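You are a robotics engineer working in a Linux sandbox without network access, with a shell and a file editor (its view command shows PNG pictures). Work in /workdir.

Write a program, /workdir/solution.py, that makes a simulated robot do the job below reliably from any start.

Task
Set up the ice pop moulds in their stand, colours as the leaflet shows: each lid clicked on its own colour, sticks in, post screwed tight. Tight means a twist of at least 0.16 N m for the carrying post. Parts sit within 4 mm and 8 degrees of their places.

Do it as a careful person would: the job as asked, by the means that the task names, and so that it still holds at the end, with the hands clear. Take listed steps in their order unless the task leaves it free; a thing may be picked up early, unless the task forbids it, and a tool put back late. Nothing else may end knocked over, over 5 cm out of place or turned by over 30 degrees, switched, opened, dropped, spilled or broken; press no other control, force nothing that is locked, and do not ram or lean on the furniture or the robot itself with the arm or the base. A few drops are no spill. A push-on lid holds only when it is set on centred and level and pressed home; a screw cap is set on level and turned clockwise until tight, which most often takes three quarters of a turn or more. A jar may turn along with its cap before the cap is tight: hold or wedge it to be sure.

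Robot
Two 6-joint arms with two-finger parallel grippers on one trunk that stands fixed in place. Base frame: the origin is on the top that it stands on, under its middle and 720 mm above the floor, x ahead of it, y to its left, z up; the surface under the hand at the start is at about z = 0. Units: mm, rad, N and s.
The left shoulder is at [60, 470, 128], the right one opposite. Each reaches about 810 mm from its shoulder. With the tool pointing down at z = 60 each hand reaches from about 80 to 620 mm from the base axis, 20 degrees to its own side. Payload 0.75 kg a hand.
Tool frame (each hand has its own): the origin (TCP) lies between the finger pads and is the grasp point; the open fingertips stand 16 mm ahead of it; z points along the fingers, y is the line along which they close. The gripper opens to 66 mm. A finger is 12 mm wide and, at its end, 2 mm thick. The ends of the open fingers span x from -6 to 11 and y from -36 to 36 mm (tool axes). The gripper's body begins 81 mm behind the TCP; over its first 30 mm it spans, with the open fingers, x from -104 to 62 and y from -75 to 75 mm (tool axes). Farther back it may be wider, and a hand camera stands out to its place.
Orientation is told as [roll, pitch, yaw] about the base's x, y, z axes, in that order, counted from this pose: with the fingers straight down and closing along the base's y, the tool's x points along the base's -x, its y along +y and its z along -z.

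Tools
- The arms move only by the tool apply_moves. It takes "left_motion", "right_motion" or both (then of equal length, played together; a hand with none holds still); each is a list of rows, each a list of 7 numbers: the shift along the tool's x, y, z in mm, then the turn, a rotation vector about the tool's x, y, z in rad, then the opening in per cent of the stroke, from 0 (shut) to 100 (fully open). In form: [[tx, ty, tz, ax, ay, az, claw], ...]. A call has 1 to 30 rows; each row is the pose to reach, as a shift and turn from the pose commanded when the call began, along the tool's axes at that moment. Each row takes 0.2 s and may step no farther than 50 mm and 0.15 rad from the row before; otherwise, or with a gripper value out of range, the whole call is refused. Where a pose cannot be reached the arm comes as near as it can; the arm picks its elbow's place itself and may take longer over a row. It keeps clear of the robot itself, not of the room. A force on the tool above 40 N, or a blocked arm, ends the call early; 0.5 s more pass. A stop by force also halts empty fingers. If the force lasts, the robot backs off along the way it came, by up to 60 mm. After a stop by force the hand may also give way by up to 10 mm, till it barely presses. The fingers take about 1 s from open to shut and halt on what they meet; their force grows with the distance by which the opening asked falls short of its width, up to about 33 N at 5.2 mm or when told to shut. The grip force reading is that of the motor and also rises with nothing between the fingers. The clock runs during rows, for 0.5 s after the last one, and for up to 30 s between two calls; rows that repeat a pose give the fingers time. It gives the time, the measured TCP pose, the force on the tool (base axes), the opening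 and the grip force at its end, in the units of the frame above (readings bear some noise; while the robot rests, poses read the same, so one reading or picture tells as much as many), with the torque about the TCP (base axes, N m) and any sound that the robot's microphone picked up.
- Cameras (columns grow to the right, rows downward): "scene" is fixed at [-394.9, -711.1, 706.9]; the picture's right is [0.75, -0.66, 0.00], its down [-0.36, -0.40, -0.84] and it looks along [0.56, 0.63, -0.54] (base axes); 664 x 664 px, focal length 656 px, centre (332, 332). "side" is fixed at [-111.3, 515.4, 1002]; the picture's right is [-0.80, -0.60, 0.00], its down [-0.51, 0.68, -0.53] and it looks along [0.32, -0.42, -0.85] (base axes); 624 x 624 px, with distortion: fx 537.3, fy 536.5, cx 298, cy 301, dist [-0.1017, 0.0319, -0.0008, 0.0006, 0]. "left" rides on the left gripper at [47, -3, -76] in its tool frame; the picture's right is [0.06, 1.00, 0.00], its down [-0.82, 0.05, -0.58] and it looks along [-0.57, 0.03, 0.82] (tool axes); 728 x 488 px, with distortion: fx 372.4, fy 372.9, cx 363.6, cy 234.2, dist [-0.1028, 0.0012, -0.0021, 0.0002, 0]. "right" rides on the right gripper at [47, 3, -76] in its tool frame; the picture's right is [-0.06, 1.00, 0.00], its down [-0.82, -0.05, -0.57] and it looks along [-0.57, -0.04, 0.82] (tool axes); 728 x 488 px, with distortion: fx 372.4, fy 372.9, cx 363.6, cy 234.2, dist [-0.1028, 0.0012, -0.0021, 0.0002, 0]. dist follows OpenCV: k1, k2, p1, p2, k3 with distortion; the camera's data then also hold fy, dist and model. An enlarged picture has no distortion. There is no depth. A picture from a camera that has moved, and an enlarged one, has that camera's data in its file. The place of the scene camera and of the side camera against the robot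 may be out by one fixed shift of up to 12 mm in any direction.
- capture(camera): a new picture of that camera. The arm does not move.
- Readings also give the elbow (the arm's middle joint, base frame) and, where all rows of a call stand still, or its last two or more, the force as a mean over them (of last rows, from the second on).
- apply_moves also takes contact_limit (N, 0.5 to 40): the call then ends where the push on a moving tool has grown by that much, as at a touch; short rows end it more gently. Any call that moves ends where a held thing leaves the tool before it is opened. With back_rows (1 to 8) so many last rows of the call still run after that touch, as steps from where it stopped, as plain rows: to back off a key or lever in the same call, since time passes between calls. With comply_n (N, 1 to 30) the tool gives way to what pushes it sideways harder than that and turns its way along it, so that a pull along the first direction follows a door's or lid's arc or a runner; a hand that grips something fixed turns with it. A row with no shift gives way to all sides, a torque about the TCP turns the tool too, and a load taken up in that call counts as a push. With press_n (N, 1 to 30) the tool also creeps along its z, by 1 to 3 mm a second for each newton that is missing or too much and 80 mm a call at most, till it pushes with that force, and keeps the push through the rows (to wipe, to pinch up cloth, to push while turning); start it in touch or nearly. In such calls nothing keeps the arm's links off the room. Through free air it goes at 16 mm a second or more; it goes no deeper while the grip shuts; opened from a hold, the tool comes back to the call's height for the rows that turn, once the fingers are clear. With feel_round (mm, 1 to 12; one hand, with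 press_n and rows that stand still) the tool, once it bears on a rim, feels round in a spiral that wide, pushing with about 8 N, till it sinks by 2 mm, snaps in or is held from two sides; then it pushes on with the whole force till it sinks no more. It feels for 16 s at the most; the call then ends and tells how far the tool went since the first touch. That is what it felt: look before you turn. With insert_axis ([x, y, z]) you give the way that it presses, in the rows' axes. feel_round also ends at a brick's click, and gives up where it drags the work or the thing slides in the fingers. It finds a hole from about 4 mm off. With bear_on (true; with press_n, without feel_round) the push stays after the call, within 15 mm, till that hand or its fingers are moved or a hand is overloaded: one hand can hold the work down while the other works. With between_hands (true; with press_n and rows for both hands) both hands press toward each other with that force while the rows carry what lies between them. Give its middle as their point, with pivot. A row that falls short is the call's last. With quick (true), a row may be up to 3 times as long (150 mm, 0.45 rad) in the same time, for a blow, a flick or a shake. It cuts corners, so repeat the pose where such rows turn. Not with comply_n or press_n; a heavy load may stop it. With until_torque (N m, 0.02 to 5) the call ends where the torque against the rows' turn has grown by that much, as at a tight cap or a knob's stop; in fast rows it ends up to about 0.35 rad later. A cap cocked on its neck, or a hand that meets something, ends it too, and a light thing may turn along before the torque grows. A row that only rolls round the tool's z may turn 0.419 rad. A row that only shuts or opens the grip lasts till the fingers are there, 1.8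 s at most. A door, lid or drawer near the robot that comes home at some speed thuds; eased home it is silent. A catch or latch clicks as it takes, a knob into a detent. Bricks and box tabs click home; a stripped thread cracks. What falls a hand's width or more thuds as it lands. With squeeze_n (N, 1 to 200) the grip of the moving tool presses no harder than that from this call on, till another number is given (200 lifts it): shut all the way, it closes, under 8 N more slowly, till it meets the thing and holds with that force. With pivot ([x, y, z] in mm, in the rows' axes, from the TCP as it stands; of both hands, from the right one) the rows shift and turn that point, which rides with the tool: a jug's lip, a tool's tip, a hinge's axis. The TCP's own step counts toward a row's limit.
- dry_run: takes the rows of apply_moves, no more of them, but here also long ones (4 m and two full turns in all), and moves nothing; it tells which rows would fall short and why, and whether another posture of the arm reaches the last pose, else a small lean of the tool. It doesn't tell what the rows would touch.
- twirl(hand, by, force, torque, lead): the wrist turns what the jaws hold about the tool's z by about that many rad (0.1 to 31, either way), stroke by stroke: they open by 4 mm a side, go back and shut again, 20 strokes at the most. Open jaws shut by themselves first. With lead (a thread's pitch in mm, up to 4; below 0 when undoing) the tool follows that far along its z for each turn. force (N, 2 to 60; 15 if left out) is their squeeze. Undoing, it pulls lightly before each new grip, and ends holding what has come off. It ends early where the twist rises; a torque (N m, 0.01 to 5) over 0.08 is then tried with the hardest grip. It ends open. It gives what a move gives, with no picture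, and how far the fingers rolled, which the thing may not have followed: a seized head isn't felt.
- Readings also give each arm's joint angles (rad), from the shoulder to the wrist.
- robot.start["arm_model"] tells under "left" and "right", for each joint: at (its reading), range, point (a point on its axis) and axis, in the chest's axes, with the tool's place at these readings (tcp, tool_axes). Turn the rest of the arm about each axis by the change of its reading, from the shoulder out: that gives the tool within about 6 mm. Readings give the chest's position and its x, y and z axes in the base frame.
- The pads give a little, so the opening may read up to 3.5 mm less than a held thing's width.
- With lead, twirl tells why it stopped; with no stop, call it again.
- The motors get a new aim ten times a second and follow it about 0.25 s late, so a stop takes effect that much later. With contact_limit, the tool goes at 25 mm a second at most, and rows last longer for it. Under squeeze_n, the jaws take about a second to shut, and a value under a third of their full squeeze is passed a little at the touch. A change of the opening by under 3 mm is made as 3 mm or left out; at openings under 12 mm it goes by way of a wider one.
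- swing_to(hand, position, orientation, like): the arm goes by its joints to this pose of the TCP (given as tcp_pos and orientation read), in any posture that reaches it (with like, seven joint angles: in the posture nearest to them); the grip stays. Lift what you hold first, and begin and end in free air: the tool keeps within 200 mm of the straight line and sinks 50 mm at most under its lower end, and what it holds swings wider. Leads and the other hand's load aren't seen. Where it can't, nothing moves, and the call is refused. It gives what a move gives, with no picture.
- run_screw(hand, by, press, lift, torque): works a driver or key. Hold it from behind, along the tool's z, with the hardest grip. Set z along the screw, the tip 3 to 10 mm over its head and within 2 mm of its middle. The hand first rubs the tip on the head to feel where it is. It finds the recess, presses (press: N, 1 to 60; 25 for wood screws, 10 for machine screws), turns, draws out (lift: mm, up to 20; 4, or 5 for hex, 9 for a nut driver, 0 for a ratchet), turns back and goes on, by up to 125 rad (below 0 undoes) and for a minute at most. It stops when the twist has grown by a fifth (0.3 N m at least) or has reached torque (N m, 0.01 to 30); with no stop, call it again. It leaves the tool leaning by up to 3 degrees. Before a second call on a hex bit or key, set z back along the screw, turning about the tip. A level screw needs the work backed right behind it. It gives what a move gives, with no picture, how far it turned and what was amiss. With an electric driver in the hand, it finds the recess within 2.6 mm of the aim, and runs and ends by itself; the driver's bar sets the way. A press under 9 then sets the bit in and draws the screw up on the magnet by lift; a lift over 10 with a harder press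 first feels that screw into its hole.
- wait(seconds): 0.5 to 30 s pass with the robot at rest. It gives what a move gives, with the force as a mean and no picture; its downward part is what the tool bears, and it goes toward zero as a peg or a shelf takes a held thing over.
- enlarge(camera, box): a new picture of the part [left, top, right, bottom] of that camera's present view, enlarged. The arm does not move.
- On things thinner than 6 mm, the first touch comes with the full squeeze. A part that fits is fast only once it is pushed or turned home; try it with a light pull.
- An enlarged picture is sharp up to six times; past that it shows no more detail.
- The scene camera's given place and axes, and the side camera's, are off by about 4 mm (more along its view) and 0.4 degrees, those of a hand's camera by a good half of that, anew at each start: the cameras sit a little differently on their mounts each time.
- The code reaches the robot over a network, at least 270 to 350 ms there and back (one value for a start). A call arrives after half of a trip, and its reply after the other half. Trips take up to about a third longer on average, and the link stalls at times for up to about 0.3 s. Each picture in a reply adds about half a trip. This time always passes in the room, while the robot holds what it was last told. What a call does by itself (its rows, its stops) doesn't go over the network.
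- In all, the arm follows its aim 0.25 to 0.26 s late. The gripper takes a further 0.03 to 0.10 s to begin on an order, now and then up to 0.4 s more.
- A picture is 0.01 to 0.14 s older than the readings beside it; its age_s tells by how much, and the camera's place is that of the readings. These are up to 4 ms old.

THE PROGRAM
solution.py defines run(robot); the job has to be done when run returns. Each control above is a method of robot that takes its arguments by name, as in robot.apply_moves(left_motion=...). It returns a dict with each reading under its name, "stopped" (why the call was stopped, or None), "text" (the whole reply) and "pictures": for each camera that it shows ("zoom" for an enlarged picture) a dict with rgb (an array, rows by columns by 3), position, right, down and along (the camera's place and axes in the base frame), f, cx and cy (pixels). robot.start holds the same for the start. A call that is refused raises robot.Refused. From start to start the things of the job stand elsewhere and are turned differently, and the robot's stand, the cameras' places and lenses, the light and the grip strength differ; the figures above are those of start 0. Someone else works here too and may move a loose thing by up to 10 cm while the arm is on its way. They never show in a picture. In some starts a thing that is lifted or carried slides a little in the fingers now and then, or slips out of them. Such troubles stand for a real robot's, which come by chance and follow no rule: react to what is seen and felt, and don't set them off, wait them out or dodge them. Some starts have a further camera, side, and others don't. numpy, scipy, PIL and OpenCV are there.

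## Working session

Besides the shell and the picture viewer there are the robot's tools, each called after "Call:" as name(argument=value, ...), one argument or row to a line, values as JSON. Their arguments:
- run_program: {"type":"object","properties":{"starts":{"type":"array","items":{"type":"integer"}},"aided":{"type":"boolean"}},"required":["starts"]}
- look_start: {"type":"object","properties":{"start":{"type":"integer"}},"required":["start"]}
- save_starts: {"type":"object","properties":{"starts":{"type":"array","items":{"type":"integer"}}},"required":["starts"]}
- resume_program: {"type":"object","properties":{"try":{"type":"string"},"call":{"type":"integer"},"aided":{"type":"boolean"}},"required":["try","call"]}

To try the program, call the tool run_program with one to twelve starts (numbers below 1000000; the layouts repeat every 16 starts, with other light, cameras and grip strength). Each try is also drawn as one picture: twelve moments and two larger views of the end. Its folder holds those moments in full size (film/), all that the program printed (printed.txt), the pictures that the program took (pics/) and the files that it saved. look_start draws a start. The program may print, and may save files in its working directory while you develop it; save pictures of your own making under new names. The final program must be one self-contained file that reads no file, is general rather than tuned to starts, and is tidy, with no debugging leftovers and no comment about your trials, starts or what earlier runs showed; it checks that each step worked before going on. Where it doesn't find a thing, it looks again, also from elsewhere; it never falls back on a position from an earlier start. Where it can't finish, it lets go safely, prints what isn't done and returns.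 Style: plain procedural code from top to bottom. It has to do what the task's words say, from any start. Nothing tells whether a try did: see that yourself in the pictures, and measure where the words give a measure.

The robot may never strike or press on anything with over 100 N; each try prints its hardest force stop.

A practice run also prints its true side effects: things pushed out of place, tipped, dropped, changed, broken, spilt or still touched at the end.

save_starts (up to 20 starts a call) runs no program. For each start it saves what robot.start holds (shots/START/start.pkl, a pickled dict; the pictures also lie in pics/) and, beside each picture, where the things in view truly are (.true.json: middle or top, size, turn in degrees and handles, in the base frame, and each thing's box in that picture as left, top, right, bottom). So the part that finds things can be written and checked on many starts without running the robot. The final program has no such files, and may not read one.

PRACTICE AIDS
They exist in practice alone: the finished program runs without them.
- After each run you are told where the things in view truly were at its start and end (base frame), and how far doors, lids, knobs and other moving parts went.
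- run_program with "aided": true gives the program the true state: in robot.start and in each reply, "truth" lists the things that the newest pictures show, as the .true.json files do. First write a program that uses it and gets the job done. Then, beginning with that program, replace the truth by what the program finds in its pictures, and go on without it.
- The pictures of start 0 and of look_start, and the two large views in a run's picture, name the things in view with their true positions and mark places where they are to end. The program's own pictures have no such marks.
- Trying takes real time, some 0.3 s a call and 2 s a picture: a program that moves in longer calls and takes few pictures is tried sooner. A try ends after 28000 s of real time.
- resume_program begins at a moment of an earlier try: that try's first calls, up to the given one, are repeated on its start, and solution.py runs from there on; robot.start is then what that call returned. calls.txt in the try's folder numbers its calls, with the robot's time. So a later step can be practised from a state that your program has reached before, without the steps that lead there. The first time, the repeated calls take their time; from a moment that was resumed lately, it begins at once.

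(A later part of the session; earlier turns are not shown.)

```bash
cd /workdir; cat src/i_plan.py src/j_watch.py
```

```text
# ---------------------------------------------------------------- choosing grips

GRIP_HEIGHT = dict(mould=86, lid=13, stick=94, post=68)
TIPS_PAST = dict(mould=10, lid=2.8, stick=10, post=7)
WIDTHS = dict(mould=(56, 32), lid=(56, 32), stick=(19.6, 7.8), post=(None, 16))
DEPTH = dict(mould=PLATE - MOULD_SEAT, lid=LID_PLUG, stick=STICK_BLADE, post=3.0)
PAD_MIDDLE, SPARE, HOVER, BACK = 4.0, 10.0, 22.0, 50.0


def pad_point(kind):
    return np.array([PAD_MIDDLE, 0, 16 - TIPS_PAST[kind]])


@functools.lru_cache(None)
def grips(kind):
    """The ways to hold a part: (hand, the tool's pose in the part's frame, width, cost)."""
    found = []
    tilts = (52, 60, 68, 76, 90, 110) if kind == "post" else (0, 5, 10, 16, 24, 34, 45, 57, 70, 90, 110, 135, 157, 180)
    for axis, sign, tilt in itertools.product((0, 1), (1, -1), sorted({s * t for t in tilts for s in (1, -1)} - {-180})):
        width = WIDTHS[kind][axis]
        if width is None:
            continue
        R = rot_z(np.pi / 2 * (sign - axis * sign if axis == 0 else 1 - sign)) @ rot_y(np.radians(tilt)) @ FINGERS_DOWN
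        G = pose(R, (0, 0, GRIP_HEIGHT[kind])) @ shift(*-pad_point(kind))
        if gap(hand_shape(round(width + SPARE)), G, FORMS[kind], np.eye(4)) > 1.5:
            found += [(hand, G, width, 0.2 * (width > 50)) for hand in HANDS]
    return found


def blindness(hand, kind, G):
    """The cost of a grip in which the hand's camera does not see the part's foot and what lies under it."""
    camera = G @ arms[hand]["mount"]
    view = dict(open_views[hand], T=camera)
    along_stick = kind == "stick" and angle(camera[:3, 3], UP) < 0.12
    return 2.5 * (along_stick or not in_picture(view, np.array([(0, 0, 0), (0, 0, -15)]), 20).all())


def seat_pose(place):
    """A place is (host, the pose in the host's frame), or with no host a pose on the table."""
    host, T = place
    return things[host]["T"] @ T if host else T


def probes(kind, place, G):
    """The tool's poses for taking or leaving a part: at it, backed off, and lifted."""
    at = seat_pose(place) @ G
    lift = (DEPTH[kind] if place[0] else 0) + HOVER
    return np.array([at, at @ shift(0, 0, -BACK / 2), at @ shift(0, 0, -BACK), shift(0, 0, lift) @ at])


def reach_cost(hand, tools):
    least = leeway(hand, joints_for(hand, tools)).min(0)
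    lean = np.arccos(np.clip(-tools[0, :, 2, 2], -1, 1))
    return np.where((least > 0.02) & (lean < 1.4), 3 * np.maximum(0.2 - least, 0) + (lean / 0.75) ** 2, np.inf)


def crowding_cost(name, place, hand, G, width, needed=1):
    but = [other for other in things if rides_on(other, name)]
    least = 8.0
    for T in probes(things[name]["kind"], place, G):
        least = min(least, clearance(hand, T, width + SPARE, None, but))
        if least < needed:
            return np.inf
    return 0.06 * (8 - least) ** 2


def table_places(name):
    """Free places on the table, between the two arms, where a part can be put down to be gripped anew."""
    kind, form = things[name]["kind"], things[name]["form"]
    rests = RESTS[kind][:2] if kind == "lid" and things[name]["T"][2, 2] < -0.5 else RESTS[kind][:1]
    others = [t for other, t in things.items() if other != name]
    spots = list(itertools.product(range(110, 171, 30), range(-120, 121, 30)))
    spots += list(itertools.product((110, 190, 270, 350, 430), (-360, -270, -190, 190, 270, 360)))
    places = []
    for (x, y), rest in itertools.product(spots, rests):
        column = np.array([(x, y, 5.0), (x, y, 50.0)])
        room = min(distance(t["form"], t["T"], column, 90.0) for t in others)
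        for yaw in np.radians(np.arange(0, 360, 30)) if room > 30 else ():
            T = flat(x, y, yaw) @ rest
            if room > norm(apply(rest, form["corners"])[:, :2], axis=1).max() + 14 or \
                    min(gap(form, T, t["form"], t["T"]) for t in others) > 14:
                places.append((None, T))
    return places


def cheapest_chain(cost, goals, relay):
    """The cheapest row of (place, grip) entries that leads from the first place to one of the next so many."""
    held, chains = cost[0], [[(0, g)] for g in range(cost.shape[1])]
    best = (np.inf, None)
    for _ in range(3):
        total = held + cost
        via, arrival = total.argmin(1), total.min(1)
        p = 1 + arrival[1:goals + 1].argmin()
        if arrival[p] < best[0]:
            best = (arrival[p], chains[via[p]] + [(p, via[p])])
        arrival[:goals + 1] = np.inf
        total = arrival[:, None] + cost + relay
        held = total.min(0)
        chains = [chains[via[p]] + [(p, via[p]), (p, g)] for g, p in enumerate(total.argmin(0))]
    return best


def plan(name, goals, relays):
    """The first leg of the best way to bring a part to one of the goals: (cost, hand, grip, width, place)."""
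    thing = things[name]
    kind = thing["kind"]
    choices = grips(kind) + [(hand, inv(arm["grip"]), arm["span"], 0) for hand, arm in arms.items() if arm["holds"] == name]
    here = place_of(name)
    blind = np.array([blindness(hand, kind, G) for hand, G, _, _ in choices])
    G, left = np.array([c[1] for c in choices]), np.array([c[0] == "left" for c in choices])
    rows, crowding = [], {}
    for places in ([here] + goals, None):
        places = places or [here] + goals + relays + table_places(name)
        for place in places[len(rows):]:
            row = np.array([c[3] for c in choices]) + (blind if place[0] and rows else 0)
            row[left] += reach_cost("left", probes(kind, place, G[left]))
            row[~left] += reach_cost("right", probes(kind, place, G[~left]))
            rows.append(row)
        cost = np.array(rows)
        if len(choices) > len(grips(kind)):
            cost[0], cost[0, -1], crowding[0, len(choices) - 1] = np.inf, 0, 0
        for entry, more in crowding.items():
            cost[entry] += more
        while True:
            total, chain = cheapest_chain(cost, len(goals), 1.5)
            unknown = [entry for entry in chain or () if entry not in crowding]
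            if not unknown:
                break
            p, g = unknown[0] if unknown[0][0] == 0 else unknown[-1]
            crowding[p, g] = crowding_cost(name, places[p], *choices[g][:3])
            cost[p, g] += crowding[p, g]
        if total < 2.2:
            break
    if chain is None:
        raise Failed("no hand can bring the %s to its place" % name)
    return (total, *choices[chain[0][1]][:3], places[chain[1][0]])


# ---------------------------------------------------------------- keeping track of things

def looks_of(name):
    """The shape that a thing shows, and the names of the things that make it up."""
    if things[name]["kind"] == "mould" and guests(name):
        return FORMS["capped"], [name] + guests(name)
    return things[name]["form"], [name]


def exposure(hand, T, name):
    """The share of a thing's outline that a hand's camera would see from the tool pose T."""
    arm = arms[hand]
    form, but = looks_of(name)
    view = dict(open_views[hand], T=T @ arm["mount"], tool=T, width=arm["width"])
    screens = screens_for(view, but + [arm["holds"]])
    if arm["holds"]:
        screens.append((things[arm["holds"]]["form"], T @ arm["grip"], 2.0))
    edge = outline(view, form, things[name]["T"], screens, 100)
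    return len(edge["X"]) / edge["whole"]


def refit(view, name, sigma, T=None, coarse=True):
    """Fit a thing anew and, if it was seen well, take over its pose; sigma is (sideways, up, tilt, turn)."""
    thing = things[name]
    form, but = looks_of(name)
    T = thing["T"] if T is None else T
    side, up, tilt, turn = sigma
    top = apply(T, (0, 0, PLATE if name == "stand" else GRIP_HEIGHT.get(thing["kind"], 40)))
    found = fit([view], form, thing["colour"], T, shift(*top), (side, side, up, tilt, tilt, turn),
                [screens_for(view, but)], coarse)
    seen = found["quality"] > (0.4 if name == "post" else 0.6) and found["count"] > 20
    if seen:
        move_thing(name, found["T"])
    return seen


def sight_thing(view, name, rough):
    """Measure a thing from close by, and its holder along with it; it tells whether the thing is there."""
    thing, host = things[name], things[name]["host"]
    if name in ("stand", "block"):
        return refit(view, name, (4.5, 2, 0.012, 0.02) if rough else (2, 1.5, 0.012, 0.012), level(thing["T"]))
    if host is None:
        return refit(view, name, (6, 3, 0.025, 0.12) if rough else (2, 1.5, 0.02, 0.03))
    if thing["kind"] == "lid":
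        return sight_thing(view, host, rough)
    if thing["kind"] == "post" or host not in ("stand", "block"):
        seen = sight_thing(view, host, rough)
        return seen and refit(view, name, (1.2, 0.6, 0.02, 0.03), things[host]["T"] @ thing["seat"])
    holder = level(things[host]["T"]) if rough else things[host]["T"]
    if not refit(view, name, (4, 2, 0.015, 0.03) if rough else (1.5, 1.2, 0.015, 0.025), holder @ thing["seat"]):
        return False
    found, top = thing["T"], (0, 0, GRIP_HEIGHT[thing["kind"]])
    move_thing(host, shift(*apply(found, top) - apply(holder @ thing["seat"], top)) @ holder)
    move_thing(name, found)
    return True


def sight_load(view, rough):
    """Measure how the held thing sits in the fingers."""
    arm = arms[view["camera"]]
    name = arm["holds"]
    thing = things[name]
    pivot = view["tool"] @ shift(*pad_point(thing["kind"]))
    sigma = np.array((1.2, 0.4, 1.2, 0.012, 0.025, 0.012))
    for wider in (1, 4) if rough else (0.6, 2, 4):
        found = fit([view], thing["form"], thing["colour"], view["tool"] @ arm["grip"], pivot,
                    sigma * (wider, 1, wider, 1, wider, 1), [screens_for(view, [name])])
        if found["quality"] > (0.4 if name == "post" else 0.7) and found["count"] > 20:
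            arm["grip"] = inv(view["tool"]) @ found["T"]
            move_thing(name, found["T"])
            return True
    return False


def is_loose(name):
    thing = things[name]
    return thing["kind"] in RESTS and thing["host"] is None and all(arm["holds"] != name for arm in arms.values())


def strays(view):
    """The colours of those patches on the table that no known thing explains."""
    found = []
    known = [(t["form"], t["T"], 8.0) for t in things.values()]
    for colour in COLOURS:
        for patch in patches(view, colour):
            spot = at_height(view, centroid(patch), 0)
            if cv2.contourArea(patch) > 400 and norm(spot - view["T"][:3, 3]) < 330 and spot[0, 0] > -60 \
                    and not hidden(view["T"][:3, 3], spot, known)[0]:
                found.append(colour)
    return found


def sight_neighbours(view, name):
    """Measure the loose parts round a thing anew; those that have been moved count as lost."""
    for other in [n for n in things if n != name and is_loose(n) and norm(middle_of(n) - middle_of(name)) < 140]:
        thing = things[other]
        in_view = (weight_in(view, apply(thing["T"], thing["form"]["paint"]), [other]) > 0).mean()
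        if in_view > 0.6 and not sight_thing(view, other, True):
            lose(other, False)
    for colour in strays(view):
        for other in [n for n in things if n != name and is_loose(n) and things[n]["colour"] == colour]:
            lose(other, False)


def recall_part(views, name):
    """Enter a lost part again if the views show it."""
    part = lost[name]
    T, sure = find_loose(views, name, part["kind"], part["colour"], part["fallen"])
    if sure > SURE[part["kind"]]:
        add_thing(name, part["kind"], T, part["colour"])
        del lost[name]


def nearer_hand(point):
    """The hand to look at a point with: the nearer one, unless it holds something."""
    return min(HANDS, key=lambda hand: norm(point - SHOULDERS[hand]) + 400 * bool(arms[hand]["holds"]))


def look_about(robot, point, count):
    """Look at the table round a point, from one side after another; after each look it yields the views so far."""
    hand = nearer_hand(point)
    P = np.vstack([circle(r, 15, *point[:2], n=6 + r // 10) for r in (10, 50, 100, 150)])
    table, seen, views = sight(open_views[hand], P), np.zeros(len(P)), []
    for _ in range(count):
        k, view = look_out(robot, hand, table @ 0.4 ** seen)
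        views.append(view)
        seen += np.minimum(3 * table[k], 1)
        table[norm(lookouts(hand)[:, :3, 3] - lookouts(hand)[k, :3, 3], axis=1) < 5] = 0
        yield views


def find_again(robot, name):
    """Look for a lost part, first round its last place and then all over the table."""
    for views in look_about(robot, apply(lost[name]["T"], lost[name]["form"]["middle"]), 4):
        if len(views) > 1:
            recall_part(views, name)
        if name not in lost:
            return
    for hand in HANDS:
        if not arms[hand]["holds"]:
            sweep(robot, views, hand, 5)
            recall_part(views + [look(robot, camera) for camera in fixed_cameras], name)
            if name not in lost:
                return
    raise Failed("the %s cannot be found" % name)


def find_holder_again(robot, name):
    """Look for the stand or the block round its last place, and take its contents along."""
    old = things[name]["T"]
    for views in look_about(robot, old[:3, 3], 4):
        if sight_thing(views[-1], name, True):
            return
        inside = {other: things.pop(other) for other in [n for n in things if n != name and rides_on(n, name)]}
        found = find_flat(views, name, things[name]["form"], PLATE if name == "stand" else 41)
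        things.update(inside)
        if found["quality"] > 0.55 and norm(found["T"][:3, 3] - old[:3, 3]) < 150:
            T = level(found["T"])
            move_thing(name, T @ HALF_TURN if name == "stand" and T[:3, 0] @ old[:3, 0] < 0 else T)
            return
    raise Failed("the %s cannot be found" % name)
```

```bash
cd /workdir; cat src/k_act.py src/l_job.py; cat dev/h.py dev/exp9.py dev/log.sh dev/show.py dev/ed.py
```

```text
# ---------------------------------------------------------------- picking and placing

def squared_up(grip, kind):
    """The pose of a part in the tool's frame once the fingers have centred and straightened it."""
    axis = abs(grip[1, :2]).argmax()
    across = grip[:3, axis] * np.sign(grip[1, axis])
    if kind == "post":
        across = unit(np.array([0, 1, 0]) - grip[1, 2] * grip[:3, 2])
    point = apply(grip, (0, 0, GRIP_HEIGHT[kind]))
    return shift(point[0], 0, point[2]) @ twist(np.r_[0, 0, 0, np.cross(across, (0, 1, 0))]) @ shift(*-point) @ grip


def holder_of(name):
    return holder_of(things[name]["host"]) if things[name]["host"] else name


def place_of(name):
    host = things[name]["host"]
    return host, inv(things[host]["T"]) @ things[name]["T"] if host else things[name]["T"]


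def back_off(robot, hand):
    glide(robot, hand, tool(hand) @ shift(0, 0, -BACK))


def missed(robot, name):
    """Deal with a thing that is not where it was."""
    holder = holder_of(name)
    if holder in ("stand", "block"):
        find_holder_again(robot, holder)
    else:
        lose(name, False)
    return Failed("the %s is not where it was" % name)


def pick(robot, hand, name, G, width):
    thing, arm = things[name], arms[hand]
    kind, opening = thing["kind"], min(width + SPARE, STROKE)
    arm["claw"] = opening
    travel(robot, hand, thing["T"] @ G @ shift(0, 0, -BACK))
    view = look(robot, hand)
    if not sight_thing(view, name, True):
        raise missed(robot, name)
    sight_neighbours(view, name)
    for other in list(lost):
        recall_part([view], other)
    if crowding_cost(name, place_of(name), hand, G, width, -1) == np.inf:
        raise Failed("there is no room for that grip on the %s" % name)
    at = thing["T"] @ G
    if norm(apply(inv(at), tool(hand)[:3, 3])[:2]) > 2.5:
        glide(robot, hand, at @ shift(0, 0, -0.7 * BACK))
    check_move(hand, glide(robot, hand, at), at, 6)
    if not sight_thing(look(robot, hand), name, False):
        back_off(robot, hand)
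        raise Failed("the %s is not between the fingers" % name)
    settle(robot, hand, thing["T"] @ G, pad_point(kind), 0.9, 2)
    grip = squared_up(inv(tool(hand)) @ thing["T"], kind)
    set_jaws(robot, hand, 0)
    if not width - 5 < arm["width"] < width + 2:
        set_jaws(robot, hand, opening)
        back_off(robot, hand)
        raise Failed("the fingers did not close on the %s" % name)
    up = shift(0, 0, (DEPTH[kind] if thing["host"] else 0) + HOVER) @ tool(hand)
    arm.update(holds=name, grip=grip, span=width)
    thing["host"] = None
    check_move(hand, glide(robot, hand, up, 12, False), up, 10)


def over(hand, place, height):
    """The tool's pose that holds its load at that height over a place."""
    return shift(0, 0, height) @ seat_pose(place) @ inv(arms[hand]["grip"])


def height_over(hand, place):
    return apply(tool(hand), arms[hand]["grip"][:3, 3])[2] - seat_pose(place)[2, 3]


def peeking(hand, T, name):
    """A pose near T from which the hand's camera sees past its load to a thing."""
    poses = [T @ shift(x, y, 0) for x, y in itertools.product((0, 35, 65), (0, 45, -45, 65, -65))]
    poses = [shift(0, 0, max(T[2, 3] - U[2, 3], 0)) @ U for U in poses]
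    worth = [exposure(hand, U, name) - norm(U[:3, 3] - T[:3, 3]) / 400 for U in poses]
    for k in np.argsort(worth)[::-1]:
        if leeway(hand, joints_for(hand, poses[k])) > 0.02 and clearance_now(hand, poses[k]) > 6:
            return poses[k]
    return T


def line_up(robot, hand, place, entry):
    """Bring the load's foot just over a place, guided by the hand's camera."""
    arm = arms[hand]
    hover = over(hand, place, entry + HOVER)
    covers = place[0] and things[arm["holds"]]["kind"] == "lid"
    travel(robot, hand, peeking(hand, hover, place[0]) if covers else hover)
    for height, rough in ((6, True), (3, False)):
        view = look(robot, hand)
        if not sight_load(view, rough):
            raise Failed("the %s cannot be made out in the hand" % arm["holds"])
        if place[0] and (rough or not covers) and not sight_thing(view, place[0], rough) and rough:
            raise missed(robot, place[0])
        if covers and rough:
            travel(robot, hand, over(hand, place, entry + HOVER - 8))
        settle(robot, hand, over(hand, place, entry + height), arm["grip"][:3, 3], 1.0 if rough else 0.7, 3)


def lower(robot, hand, place, height, slack):
    """Lower the load to a height over its place; it tells whether it got there."""
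    reply = glide(robot, hand, over(hand, place, height), 10, False)
    return not reply["stopped"] and height_over(hand, place) < height + slack


def let_go(robot, hand, place):
    arm = arms[hand]
    name, arm["holds"] = arm["holds"], None
    set_jaws(robot, hand, min(arm["span"] + SPARE, STROKE))
    things[name].update(host=place[0], seat=place[1])
    move_thing(name, seat_pose(place))
    back_off(robot, hand)


def press(robot, hand, force):
    """Push straight down with that force."""
    aim = arms[hand]["aim"]
    return send(robot, hand, [aim] * 14, press_n=force, insert_axis=(-aim[2, :3]).tolist())


def click_lid(robot, hand, name, G):
    """Press a lid that lies on its mould with the fingertips, on both sides of its slot, until it clicks."""
    lower_corner = np.array([PAD_MIDDLE + np.clip(-40 * G[2, 0], -5, 5), 0, 16])
    for force in (24, 30, 30):
        set_jaws(robot, hand, 0.55 * arms[hand]["span"])
        T = things[name]["T"] @ pose(G[:3, :3], (0, 0, 22)) @ shift(*-lower_corner)
        settle(robot, hand, T, lower_corner)
        del sounds[:]
        press(robot, hand, force)
        back_off(robot, hand)
        if sounds:
            return True
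        sight_thing(look(robot, hand), name, True)
    return False


def put(robot, hand, place):
    name = arms[hand]["holds"]
    kind = things[name]["kind"]
    entry = DEPTH[kind] if place[0] else 0
    line_up(robot, hand, place, entry)
    del sounds[:]
    steps = dict(mould=(entry - 14, 0), lid=(1,), stick=(entry - 8, 0), post=(-1,))[kind] if place[0] else (-1,)
    for height in steps:
        if not lower(robot, hand, place, height, 4.5):
            glide(robot, hand, over(hand, place, entry + HOVER), 12, False)
            raise Failed("the %s did not go in" % name)
    if kind == "lid" and place[0]:
        press(robot, hand, 22)
    let_go(robot, hand, place)
    if not sight_thing(look(robot, hand), name, True):
        lose(name, True)
        raise Failed("the %s did not stay in its place" % name)
    if kind == "lid" and place[0] and not sounds and not click_lid(robot, hand, name, inv(arms[hand]["grip"])):
        raise Failed("the %s did not click" % name)


def bring(robot, name, goals, relays=()):
    """Bring a part to one of its goals, by way of other places if need be; it gives the hand that put it there."""
    for _ in range(9):
        try:
            while lost:
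                find_again(robot, next(iter(lost)))
            _, hand, G, width, place = plan(name, goals, list(relays))
            if arms[hand]["holds"] != name:
                pick(robot, hand, name, G, width)
            put(robot, hand, place)
            if any(place is goal for goal in goals):
                return hand
        except Failed as trouble:
            print(trouble)
    raise Failed("the %s is not in its place" % name)


# ---------------------------------------------------------------- screwing the post on

TIGHT, KNOB_GRIP, KNOB_OPENING = 0.16, 121.0, 44.0
POST_SET_ON, POST_HOME = PLATE + 9, PLATE + 5
STROKE_BEGIN, STROKE_TURN = -2.0, 3.6


def on_knob(hand, height=0.0):
    """The tool's pose at that height over the post's knob, with the wrist rolled back for a stroke."""
    q = joints_for(hand, tool_pose(*apply(things["post"]["T"], (0, 0, KNOB_GRIP + height))))
    q[5] = STROKE_BEGIN + arms[hand]["offset"][5]
    return forward(hand, q)


def roll(robot, hand, by, count, **options):
    """Roll the wrist in so many rows; it gives the reply and the torque against a clockwise turn."""
    arm = arms[hand]
    rows = [[0, 0, 0, 0, 0, by * min(k / count, 1), 100 * arm["claw"] / STROKE] for k in range(1, min(count + 4, 31))]
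    reply = note(robot.apply_moves(**{hand + "_motion": rows}, **options))
    arm["aim"] = arm["aim"] @ flat(0, 0, by)
    if reply["stopped"] or options:
        take_aim(robot, hand)
    return reply, reply[hand + "_torque"][2]


def sight_post(robot, hand):
    """Measure the stand and the post on it from above; it gives the height of the post's foot."""
    view = look(robot, hand)
    if not sight_thing(view, "stand", True):
        raise missed(robot, "stand")
    stand = things["stand"]["T"]
    if not refit(view, "post", (0.5, 3, 0.01, 0.01)):
        lose("post", True)
        raise Failed("the post does not stand on its stud")
    height = apply(inv(stand), things["post"]["T"][:3, 3])[2]
    move_thing("post", stand @ shift(0, 0, np.clip(height, POST_HOME - 1, POST_SET_ON + 1)))
    return height


def tighten(robot, hand):
    """Bear on the knob and turn it in small steps; it tells whether the twist came well over what is asked."""
    send(robot, hand, [shift(0, 0, -1.5) @ arms[hand]["aim"]])
    return any(roll(robot, hand, 0.04, 1)[1] > 2 * TIGHT + 0.01 for _ in range(15))


def screw_post(robot):
    """Turn the post clockwise by its knob, stroke by stroke, until it is tight."""
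    hand = max(HANDS, key=lambda hand: leeway(hand, joints_for(hand, on_knob(hand, 25))))
    arm = arms[hand]
    arm["claw"] = KNOB_OPENING
    travel(robot, hand, on_knob(hand, 35))
    sight_post(robot, hand)
    tight, turned = False, 0.0
    while not tight and turned < 36:
        glide(robot, hand, on_knob(hand))
        sight_post(robot, hand)
        settle(robot, hand, on_knob(hand))
        set_jaws(robot, hand, 0)
        begin = arm["read"][5]
        if 26 < arm["width"] < 34 and roll(robot, hand, STROKE_TURN, 30, press_n=6, until_torque=0.11)[0]["stopped"]:
            tight = tighten(robot, hand)
        turned += max(arm["read"][5] - begin, 1.0)
        set_jaws(robot, hand, KNOB_OPENING)
        if not tight:
            roll(robot, hand, STROKE_BEGIN - arm["read"][5], 12)
    back_off(robot, hand)
    if not tight or sight_post(robot, hand) > (POST_SET_ON + POST_HOME) / 2 + 1:
        raise Failed("the post did not screw home")


# ---------------------------------------------------------------- the job

def both_ways(host, T):
    return [(host, T), (host, T @ HALF_TURN)]


def easiest(tasks):
    """The first of the tasks (name, goals, relays) that can be done in one go, else the cheapest."""
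    best, least = tasks[0], np.inf
    for task in tasks:
        try:
            cost = plan(*task)[0]
        except Failed:
            continue
        if cost < least:
            best, least = task, cost
        if cost < 2.2:
            break
    return best


def fit_post(robot):
    bring(robot, "post", [("stand", flat(0, 0, yaw, POST_SET_ON)) for yaw in np.radians(np.arange(0, 360, 15))])
    screw_post(robot)


def fit_moulds(robot, order):
    todo = [order[k] for k in (2, 5, 1, 4, 0, 3)]
    while todo:
        slots = {c: both_ways("stand", SLOTS[order.index(c)]) for c in todo}
        task = easiest([(c + " mould", slots[c], [p for d in todo if d != c for p in slots[d]]) for c in todo])
        bring(robot, *task)
        todo.remove(things[task[0]]["colour"])


def fit_lids(robot, order):
    todo = list(order)
    while todo:
        task = easiest([(c + " lid", both_ways(c + " mould", LID_SEAT), []) for c in todo])
        bring(robot, *task)
        todo.remove(things[task[0]]["colour"])


def fit_sticks(robot):
    lids = sorted((c + " lid" for c in COLOURS), key=lambda lid: -norm(middle_of(lid) - middle_of("block")))
    todo = ["stick %d" % (k + 1) for k in range(6)]
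    while todo:
        goals = both_ways(lids.pop(0), STICK_SEAT)
        task = easiest([(stick, goals, [p for lid in lids for p in both_ways(lid, STICK_SEAT)]) for stick in todo])
        bring(robot, *task)
        todo.remove(task[0])




# ======== development harness
import pickle,time,os,json
np.set_printoptions(precision=2,suppress=True,linewidth=200)
def T3(T): return f"({T[0,3]:.1f},{T[1,3]:.1f},{T[2,3]:.1f}|{np.degrees(heading(T)):.1f} t{np.degrees(angle(T[:3,2],UP)):.1f})"
def gd(G): return f"{'xy'[int(abs(G[1,1])>.5)]}{np.degrees(np.arctan2(G[2,0],-G[2,2])):.0f}"
LOGF=open('dev.txt','w');STATE=dict(n=0,clock=0,t0=time.time(),extra={})
def D(*a): print(f"[{STATE['n']} {STATE['clock']:.0f}]",*a,file=LOGF,flush=True)
class Proxy:
    def __init__(s,r): s.r=r;s.start=r.start;s.Refused=r.Refused
    def __getattr__(s,k):
        def f(**kw):
            STATE['n']+=1
            try: o=getattr(s.r,k)(**kw)
            except s.Refused as e: D('REFUSED',k,str(e)[:200]);raise
            STATE['clock']=o.get('clock',STATE['clock']);STATE['last']=o
            known=('stopped','text','pictures','clock','truth','taken')
            odd={a:b for a,b in o.items() if a not in known and not a.startswith(('left','right','chest','camera'))}
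            if o.get('stopped') or odd: D('  !!',k,o.get('stopped'),odd)
            if k in('twirl',) or 'feel_round' in kw: D('  text',[l for l in o['text'].split('\n') if not l.startswith(('left_','right_','chest','clock'))])
            return o
        return f
def draw(view,form,T,im,col,screens=(),most=300,r=12):
    e=outline(view,form,T,screens,most)
    if len(e['X']):
        for u in pixels(view,apply(T,e['X'])): cv2.circle(im,(int(u[0]*16),int(u[1]*16)),r,col,-1,cv2.LINE_AA,4)
def snap(view,tag):
    im=np.ascontiguousarray(view['rgb']).astype(np.uint8).copy()
    for n,t in things.items():
        if n!='robot': draw(view,t['form'],t['T'],im,(255,0,255) if t['colour'] not in('purple','red') else (0,255,255),screens_for(view,[n]),90 if t['kind'] in('lid','mould','stick','post') else 200)
    cv2.putText(im,f"{STATE['n']} {tag}",(4,im.shape[0]-8),0,0.6,(255,255,0),1,cv2.LINE_AA)
    cv2.imwrite(f"s{STATE['n']:04d}.jpg",im[...,::-1],[1,88])
def state():
    return dict(things={n:{k:v for k,v in t.items() if k!='form'} for n,t in things.items()},lost={n:{k:v for k,v in t.items() if k!='form'} for n,t in lost.items()},arms=arms,fixed=fixed_cameras,n=STATE['n'],extra=STATE['extra'])
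def checkpoint(tag):
    pickle.dump(dict(state(),open=open_views),open(f"ck{STATE['n']:04d}.pkl",'wb'));D('CHECKPOINT',tag,f"real {time.time()-STATE['t0']:.0f}s")
def restore(path,robot,base=None):
    global view_numbers
    c=pickle.load(open(path,'rb'))
    if 'open' not in c: c['open']=pickle.load(open(base,'rb'))['open']
    lost.update({n:dict(t,form=FORMS[t['kind']]) for n,t in c.get('lost',{}).items()});things.update({n:dict(t,form=FORMS[t['kind']]) for n,t in c['things'].items()});arms.update(c['arms']);fixed_cameras.update(c['fixed']);open_views.update(c['open']);[a.setdefault('span',0) for a in arms.values()];STATE.update(n=c['n'],extra=c['extra']);view_numbers=itertools.count(10000)
def wrapf(name,show=None,before=None):
    f=globals().get(name)
    if f is None: return
    def g(*a,**k):
        if before: before(*a,**k)
        try: o=f(*a,**k)
        except Failed as e: D('FAILED in',name,e);raise
        if show: show(o,*a,**k)
        return o
    globals()[name]=g
VIEW=[None]
def flush_view():
    if VIEW[0] is not None:
        v,n=VIEW[0];m=STATE['n'];STATE['n']=n
        held={a['holds']:things[a['holds']]['T'] for a in arms.values() if a['holds']}
        snap(v,v['camera']);STATE['n']=m;VIEW[0]=None
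def on_look(o,robot,cam):
    VIEW[0]=(o,STATE['n'])
    pickle.dump(dict(state(),view={k:v for k,v in o.items() if k not in('rgb','clear')},png=cv2.imencode('.webp',o['rgb'],[64,101])[1]),open(f"v{STATE['n']:04d}.pkl",'wb'))
wrapf('look',on_look,lambda *a:flush_view())
wrapf('send',None,lambda *a,**k:flush_view())
def on_fit(o,views,form,*a,**k):
    if STATE.get('fits'): D('    fit',next((n for n,f in FORMS.items() if f is form),'?'),f"q{o['quality']:.2f} n{o['count']} seen{o['seen']:.2f}",o['x'][:3].round(1),np.degrees(o['x'][3:]).round(1))
wrapf('fit',on_fit)
wrapf('settle',lambda o,robot,h,*a,**k:D('  settle',o.round(1),'F',arms[h]['force']))
wrapf('plan',lambda o,n,*a:D('plan',n,T3(things[n]['T']),f'{o[0]:.1f}',o[1],gd(o[2]),o[4][0],T3(seat_pose(o[4]))))
wrapf('set_jaws',lambda o,robot,h,w,*a,**k:D('  jaws',h,round(w,1),'->',arms[h]['width'],o[h+'_finger_force']))
wrapf('sight_load',lambda o,v,r:D('  load',o,untwist(arms[v['camera']]['grip'])[:3].round(1),'axis',np.degrees(arms[v['camera']]['grip'][:3,2]).round(1)))
for n_ in('pick','line_up','let_go','find_again','find_holder_again'): wrapf(n_,None,lambda *a,n_=n_,**k:D(n_))
wrapf('survey',lambda o,r:(D('survey',{h:np.degrees(arms[h]['offset']).round(1) for h in HANDS},{n:T3(t['T']) for n,t in things.items()}),STATE.update(fits=1),STATE['extra'].update(order=o),checkpoint('survey')))
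wrapf('lose',None,lambda n,f:D('LOST',n,f))
wrapf('recall_part',lambda o,v,n:D('  recall',n,T3(things[n]['T']) if n in things else None))
wrapf('lower',lambda o,r,h,p,z,s:D('  lower',z,'->',round(height_over(h,p),1),o,'F',arms[h]['force']))
wrapf('press',lambda o,r,h,f:D('  press',f,T3(tool(h)),'F',o[h+'_ft_force']),lambda r,h,f:D('  before',T3(tool(h))))
wrapf('put');wrapf('travel')
wrapf('bring',lambda o,r,n,*a:(flush_view(),checkpoint('brought '+n)))
wrapf('roll',lambda o,r,h,by,*a,**k:D('  roll',round(by,2),'q6 %.2f'%arms[h]['read'][5],'M',o[1]))
wrapf('sight_post',lambda o,r,h:D('  post height %.1f'%o,T3(things['stand']['T'])))
wrapf('screw_post',lambda o,r:(flush_view(),checkpoint('screwed')))
def run(robot):
    robot=Proxy(robot)
    restore('/workdir/runs/023_start0/ck0525.pkl',robot);STATE['fits']=1
    order=STATE['extra']['order'] if 'order' in STATE['extra'] else list(COLOURS)
    try:
        arms['right'].update(span=32,claw=42)
        G=min((g for g in grips('lid') if g[2]==32 and abs(g[1][2,0])<.01 and g[0]=='right'),key=lambda g:-leeway('right',joints_for('right',things['yellow lid']['T']@g[1])))[1]
        travel(robot,'right',things['yellow lid']['T']@G@shift(0,0,-50));sight_thing(look(robot,'right'),'yellow lid',True)
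        D('click',click_lid(robot,'right','yellow lid',G))
        fit_lids(robot,['purple','orange'])
        fit_sticks(robot)
    except Failed as e: print(e)
    finally: flush_view()
#!/bin/bash
cat /workdir/runs/$1/dev.txt | grep -v -e 'fit ' -e line_up -e 'pick$' -e let_go -e 'load True' -e 'jaws.* [1-9][0-9.]* ->' -e 'roll 0.04' -e 'roll -' | uniq | cut -c1-150
# usage: show.py run_dir:n,n,... [..] [-c cols] [-s scale] [-k x0,y0,x1,y1]  -> v/a.png (annotated if there, else drawn from the pickle)
exec(open('/workdir/dev/lib.py').read())
import os
def seats():
    for n,t in things.items():
        if t['host'] and 'seat' not in t:
            L=inv(things[t['host']]['T'])@t['T']
            c=dict(mould=SLOTS,lid=[LID_SEAT],stick=STICK_SEATS if t['host']=='block' else [STICK_SEAT],post=[level(L)@shift(0,0,64)])[t['kind']]
            t['seat']=min([S@H for S in c for H in (np.eye(4),HALF_TURN)],key=lambda S:norm(S[:3,3]-L[:3,3])+50*norm(S[:3,0]-L[:3,0]))
def load(d,n):
    c=pickle.load(open(f'/workdir/runs/{d}/v{n:04d}.pkl','rb'))
    things.clear();things.update({n:dict(t,form=FORMS[t['kind']]) for n,t in c['things'].items()});arms.update(c['arms']);fixed_cameras.update(c['fixed'])
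    seats()
    if not open_views: open_views.update(pickle.load(open(sorted(glob.glob(f'/workdir/runs/{d}/ck*.pkl') or glob.glob('/workdir/runs/022_start0/ck*.pkl'))[0],'rb'))['open'])
    return dict(c['view'],rgb=cv2.imdecode(c['png'],1),number=next(view_numbers))
if __name__=='__main__' and sys.argv[0].endswith('show.py'):
    a=sys.argv[1:];opt={'-c':'3','-s':'1','-k':None,'-r':'0'}
    for k in list(opt):
        if k in a: i=a.index(k);opt[k]=a[i+1];del a[i:i+2]
    ims=[]
    for x in a:
        d,ns=x.split(':');have=sorted(int(f[-8:-4]) for f in glob.glob(f'/workdir/runs/{d}/v*.pkl'))
        for n in ns.split(','):
            sel=[h for h in have if int(n.split('-')[0])<=h<=int(n.split('-')[-1])] if n[0]!='l' else have[-int(n[1:]):]
            for n in sel:
                f=f'/workdir/runs/{d}/s{n:04d}.jpg'
                im=load(d,n)['rgb'] if opt['-r']=='1' else cv2.imread(f)[...,::-1] if os.path.exists(f) else drawall(load(d,n))
                if opt['-k']: x0,y0,x1,y1=map(int,opt['-k'].split(','));im=im[y0:y1,x0:x1]
                im=cv2.resize(im,None,fx=float(opt['-s']),fy=float(opt['-s']),interpolation=cv2.INTER_AREA if float(opt['-s'])<1 else cv2.INTER_CUBIC)
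                cv2.putText(im,str(n),(3,14),0,0.5,(0,0,255),1,cv2.LINE_AA);ims.append(im)
    sheet(ims,min(int(opt['-c']),len(ims)),'/workdir/v/a.png')
def sub(f,a,b):
    f='/workdir/src/'+[x for x in __import__('os').listdir('/workdir/src') if x.startswith(f+'_')][0] if len(f)==1 else f
    s=open(f).read();assert s.count(a)==1,(f,a,s.count(a));open(f,'w').write(s.replace(a,b))
```

View /workdir/start0/pics/000_side.png

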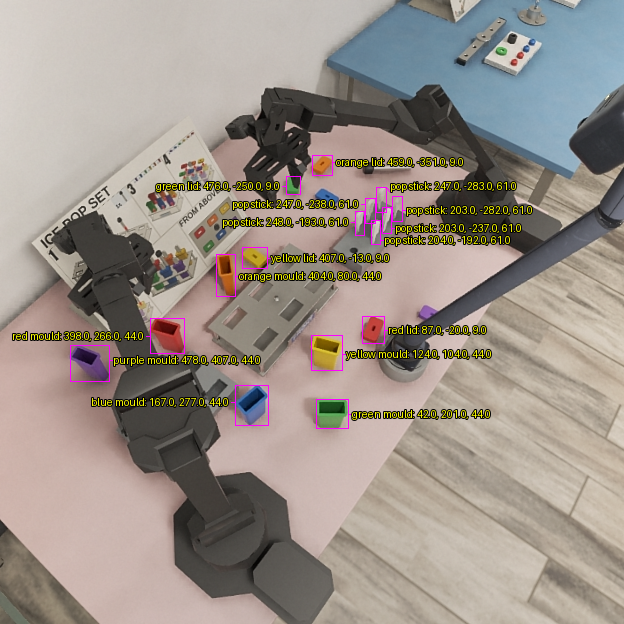

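```bash
cd /workdir; ls runs; du -sh runs; df -h . | tail -1; free -m; cat dev/lib.py; ls runs/024_start0 | grep -v -e '^s0' -e '^v0' -e '^s1' -e '^v1'
```

```text
002_start0
003_start0
004_start0
005_start0
005_start16
005_start32
006_start0
007_start0
008_start1
008_start2
009_start0
009_start1
009_start2
009_start3
010_start0
011_start0
011_start3
012_start1
012_start10
012_start11
012_start12
012_start13
012_start2
012_start4
012_start5
012_start6
012_start7
012_start8
012_start9
013_start0
013_start3
014_start0
015_start0
016_start0
017_start0
018_start0
019_start0
020_start0
021_start0
022_start0
023_start0
024_start0
980M	runs
/dev/vda        252G  2.6G   79G   4% /
               total        used        free      shared  buff/cache   available
Mem:            3984         284        3782          13          82        3700
Swap:              0           0           0
import glob,pickle,sys,json,time
exec(''.join(open(f).read() for f in sorted(glob.glob('/workdir/src/*.py'))))
sys.path.insert(0,'/workdir/dev');from u import sheet
np.set_printoptions(precision=2,suppress=True,linewidth=170)
def draw(view,form,T,im=None,col=(255,0,255),screens=(),most=300,r=14):
    im=view['rgb'].astype(np.uint8).copy() if im is None else im
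    e=outline(view,form,T,screens,most)
    if len(e['X']):
        for u in pixels(view,apply(T,e['X'])): cv2.circle(im,(int(u[0]*16),int(u[1]*16)),r,col,-1,cv2.LINE_AA,4)
    return im
def drawall(view):
    im=view['rgb'].astype(np.uint8).copy()
    for n,t in things.items():
        if n!='robot': draw(view,t['form'],t['T'],im,(255,0,255) if t['colour'] not in('purple','red') else (0,255,255),screens_for(view,[n]),120 if t['kind'] in('lid','mould','stick') else 300,12)
    return im
def truth(s):
    o={};st=[]
    for c in('scene','side','left','right'):
        t=json.load(open(f'/workdir/shots/{s%16}/pics/000_{c}.true.json'))
        for x in (t if isinstance(t,list) else t['things']):
            if 'stick' in x['name']:
                if x['centre'] not in [y['centre'] for y in st]: st.append(x)
            else: o[x['name']]=x
    return o,st
def T3(T): return f"({T[0,3]:.1f},{T[1,3]:.1f},{T[2,3]:.1f}|{np.degrees(heading(T)):.1f} t{np.degrees(angle(T[:3,2],UP)):.1f})"
calls.txt
ck0573.pkl
ck0625.pkl
ck0680.pkl
ck0726.pkl
ck0791.pkl
ck0853.pkl
ck0876.pkl
ck0911.pkl
dev.txt
film
film.png
pics
printed.txt
solution.py
```

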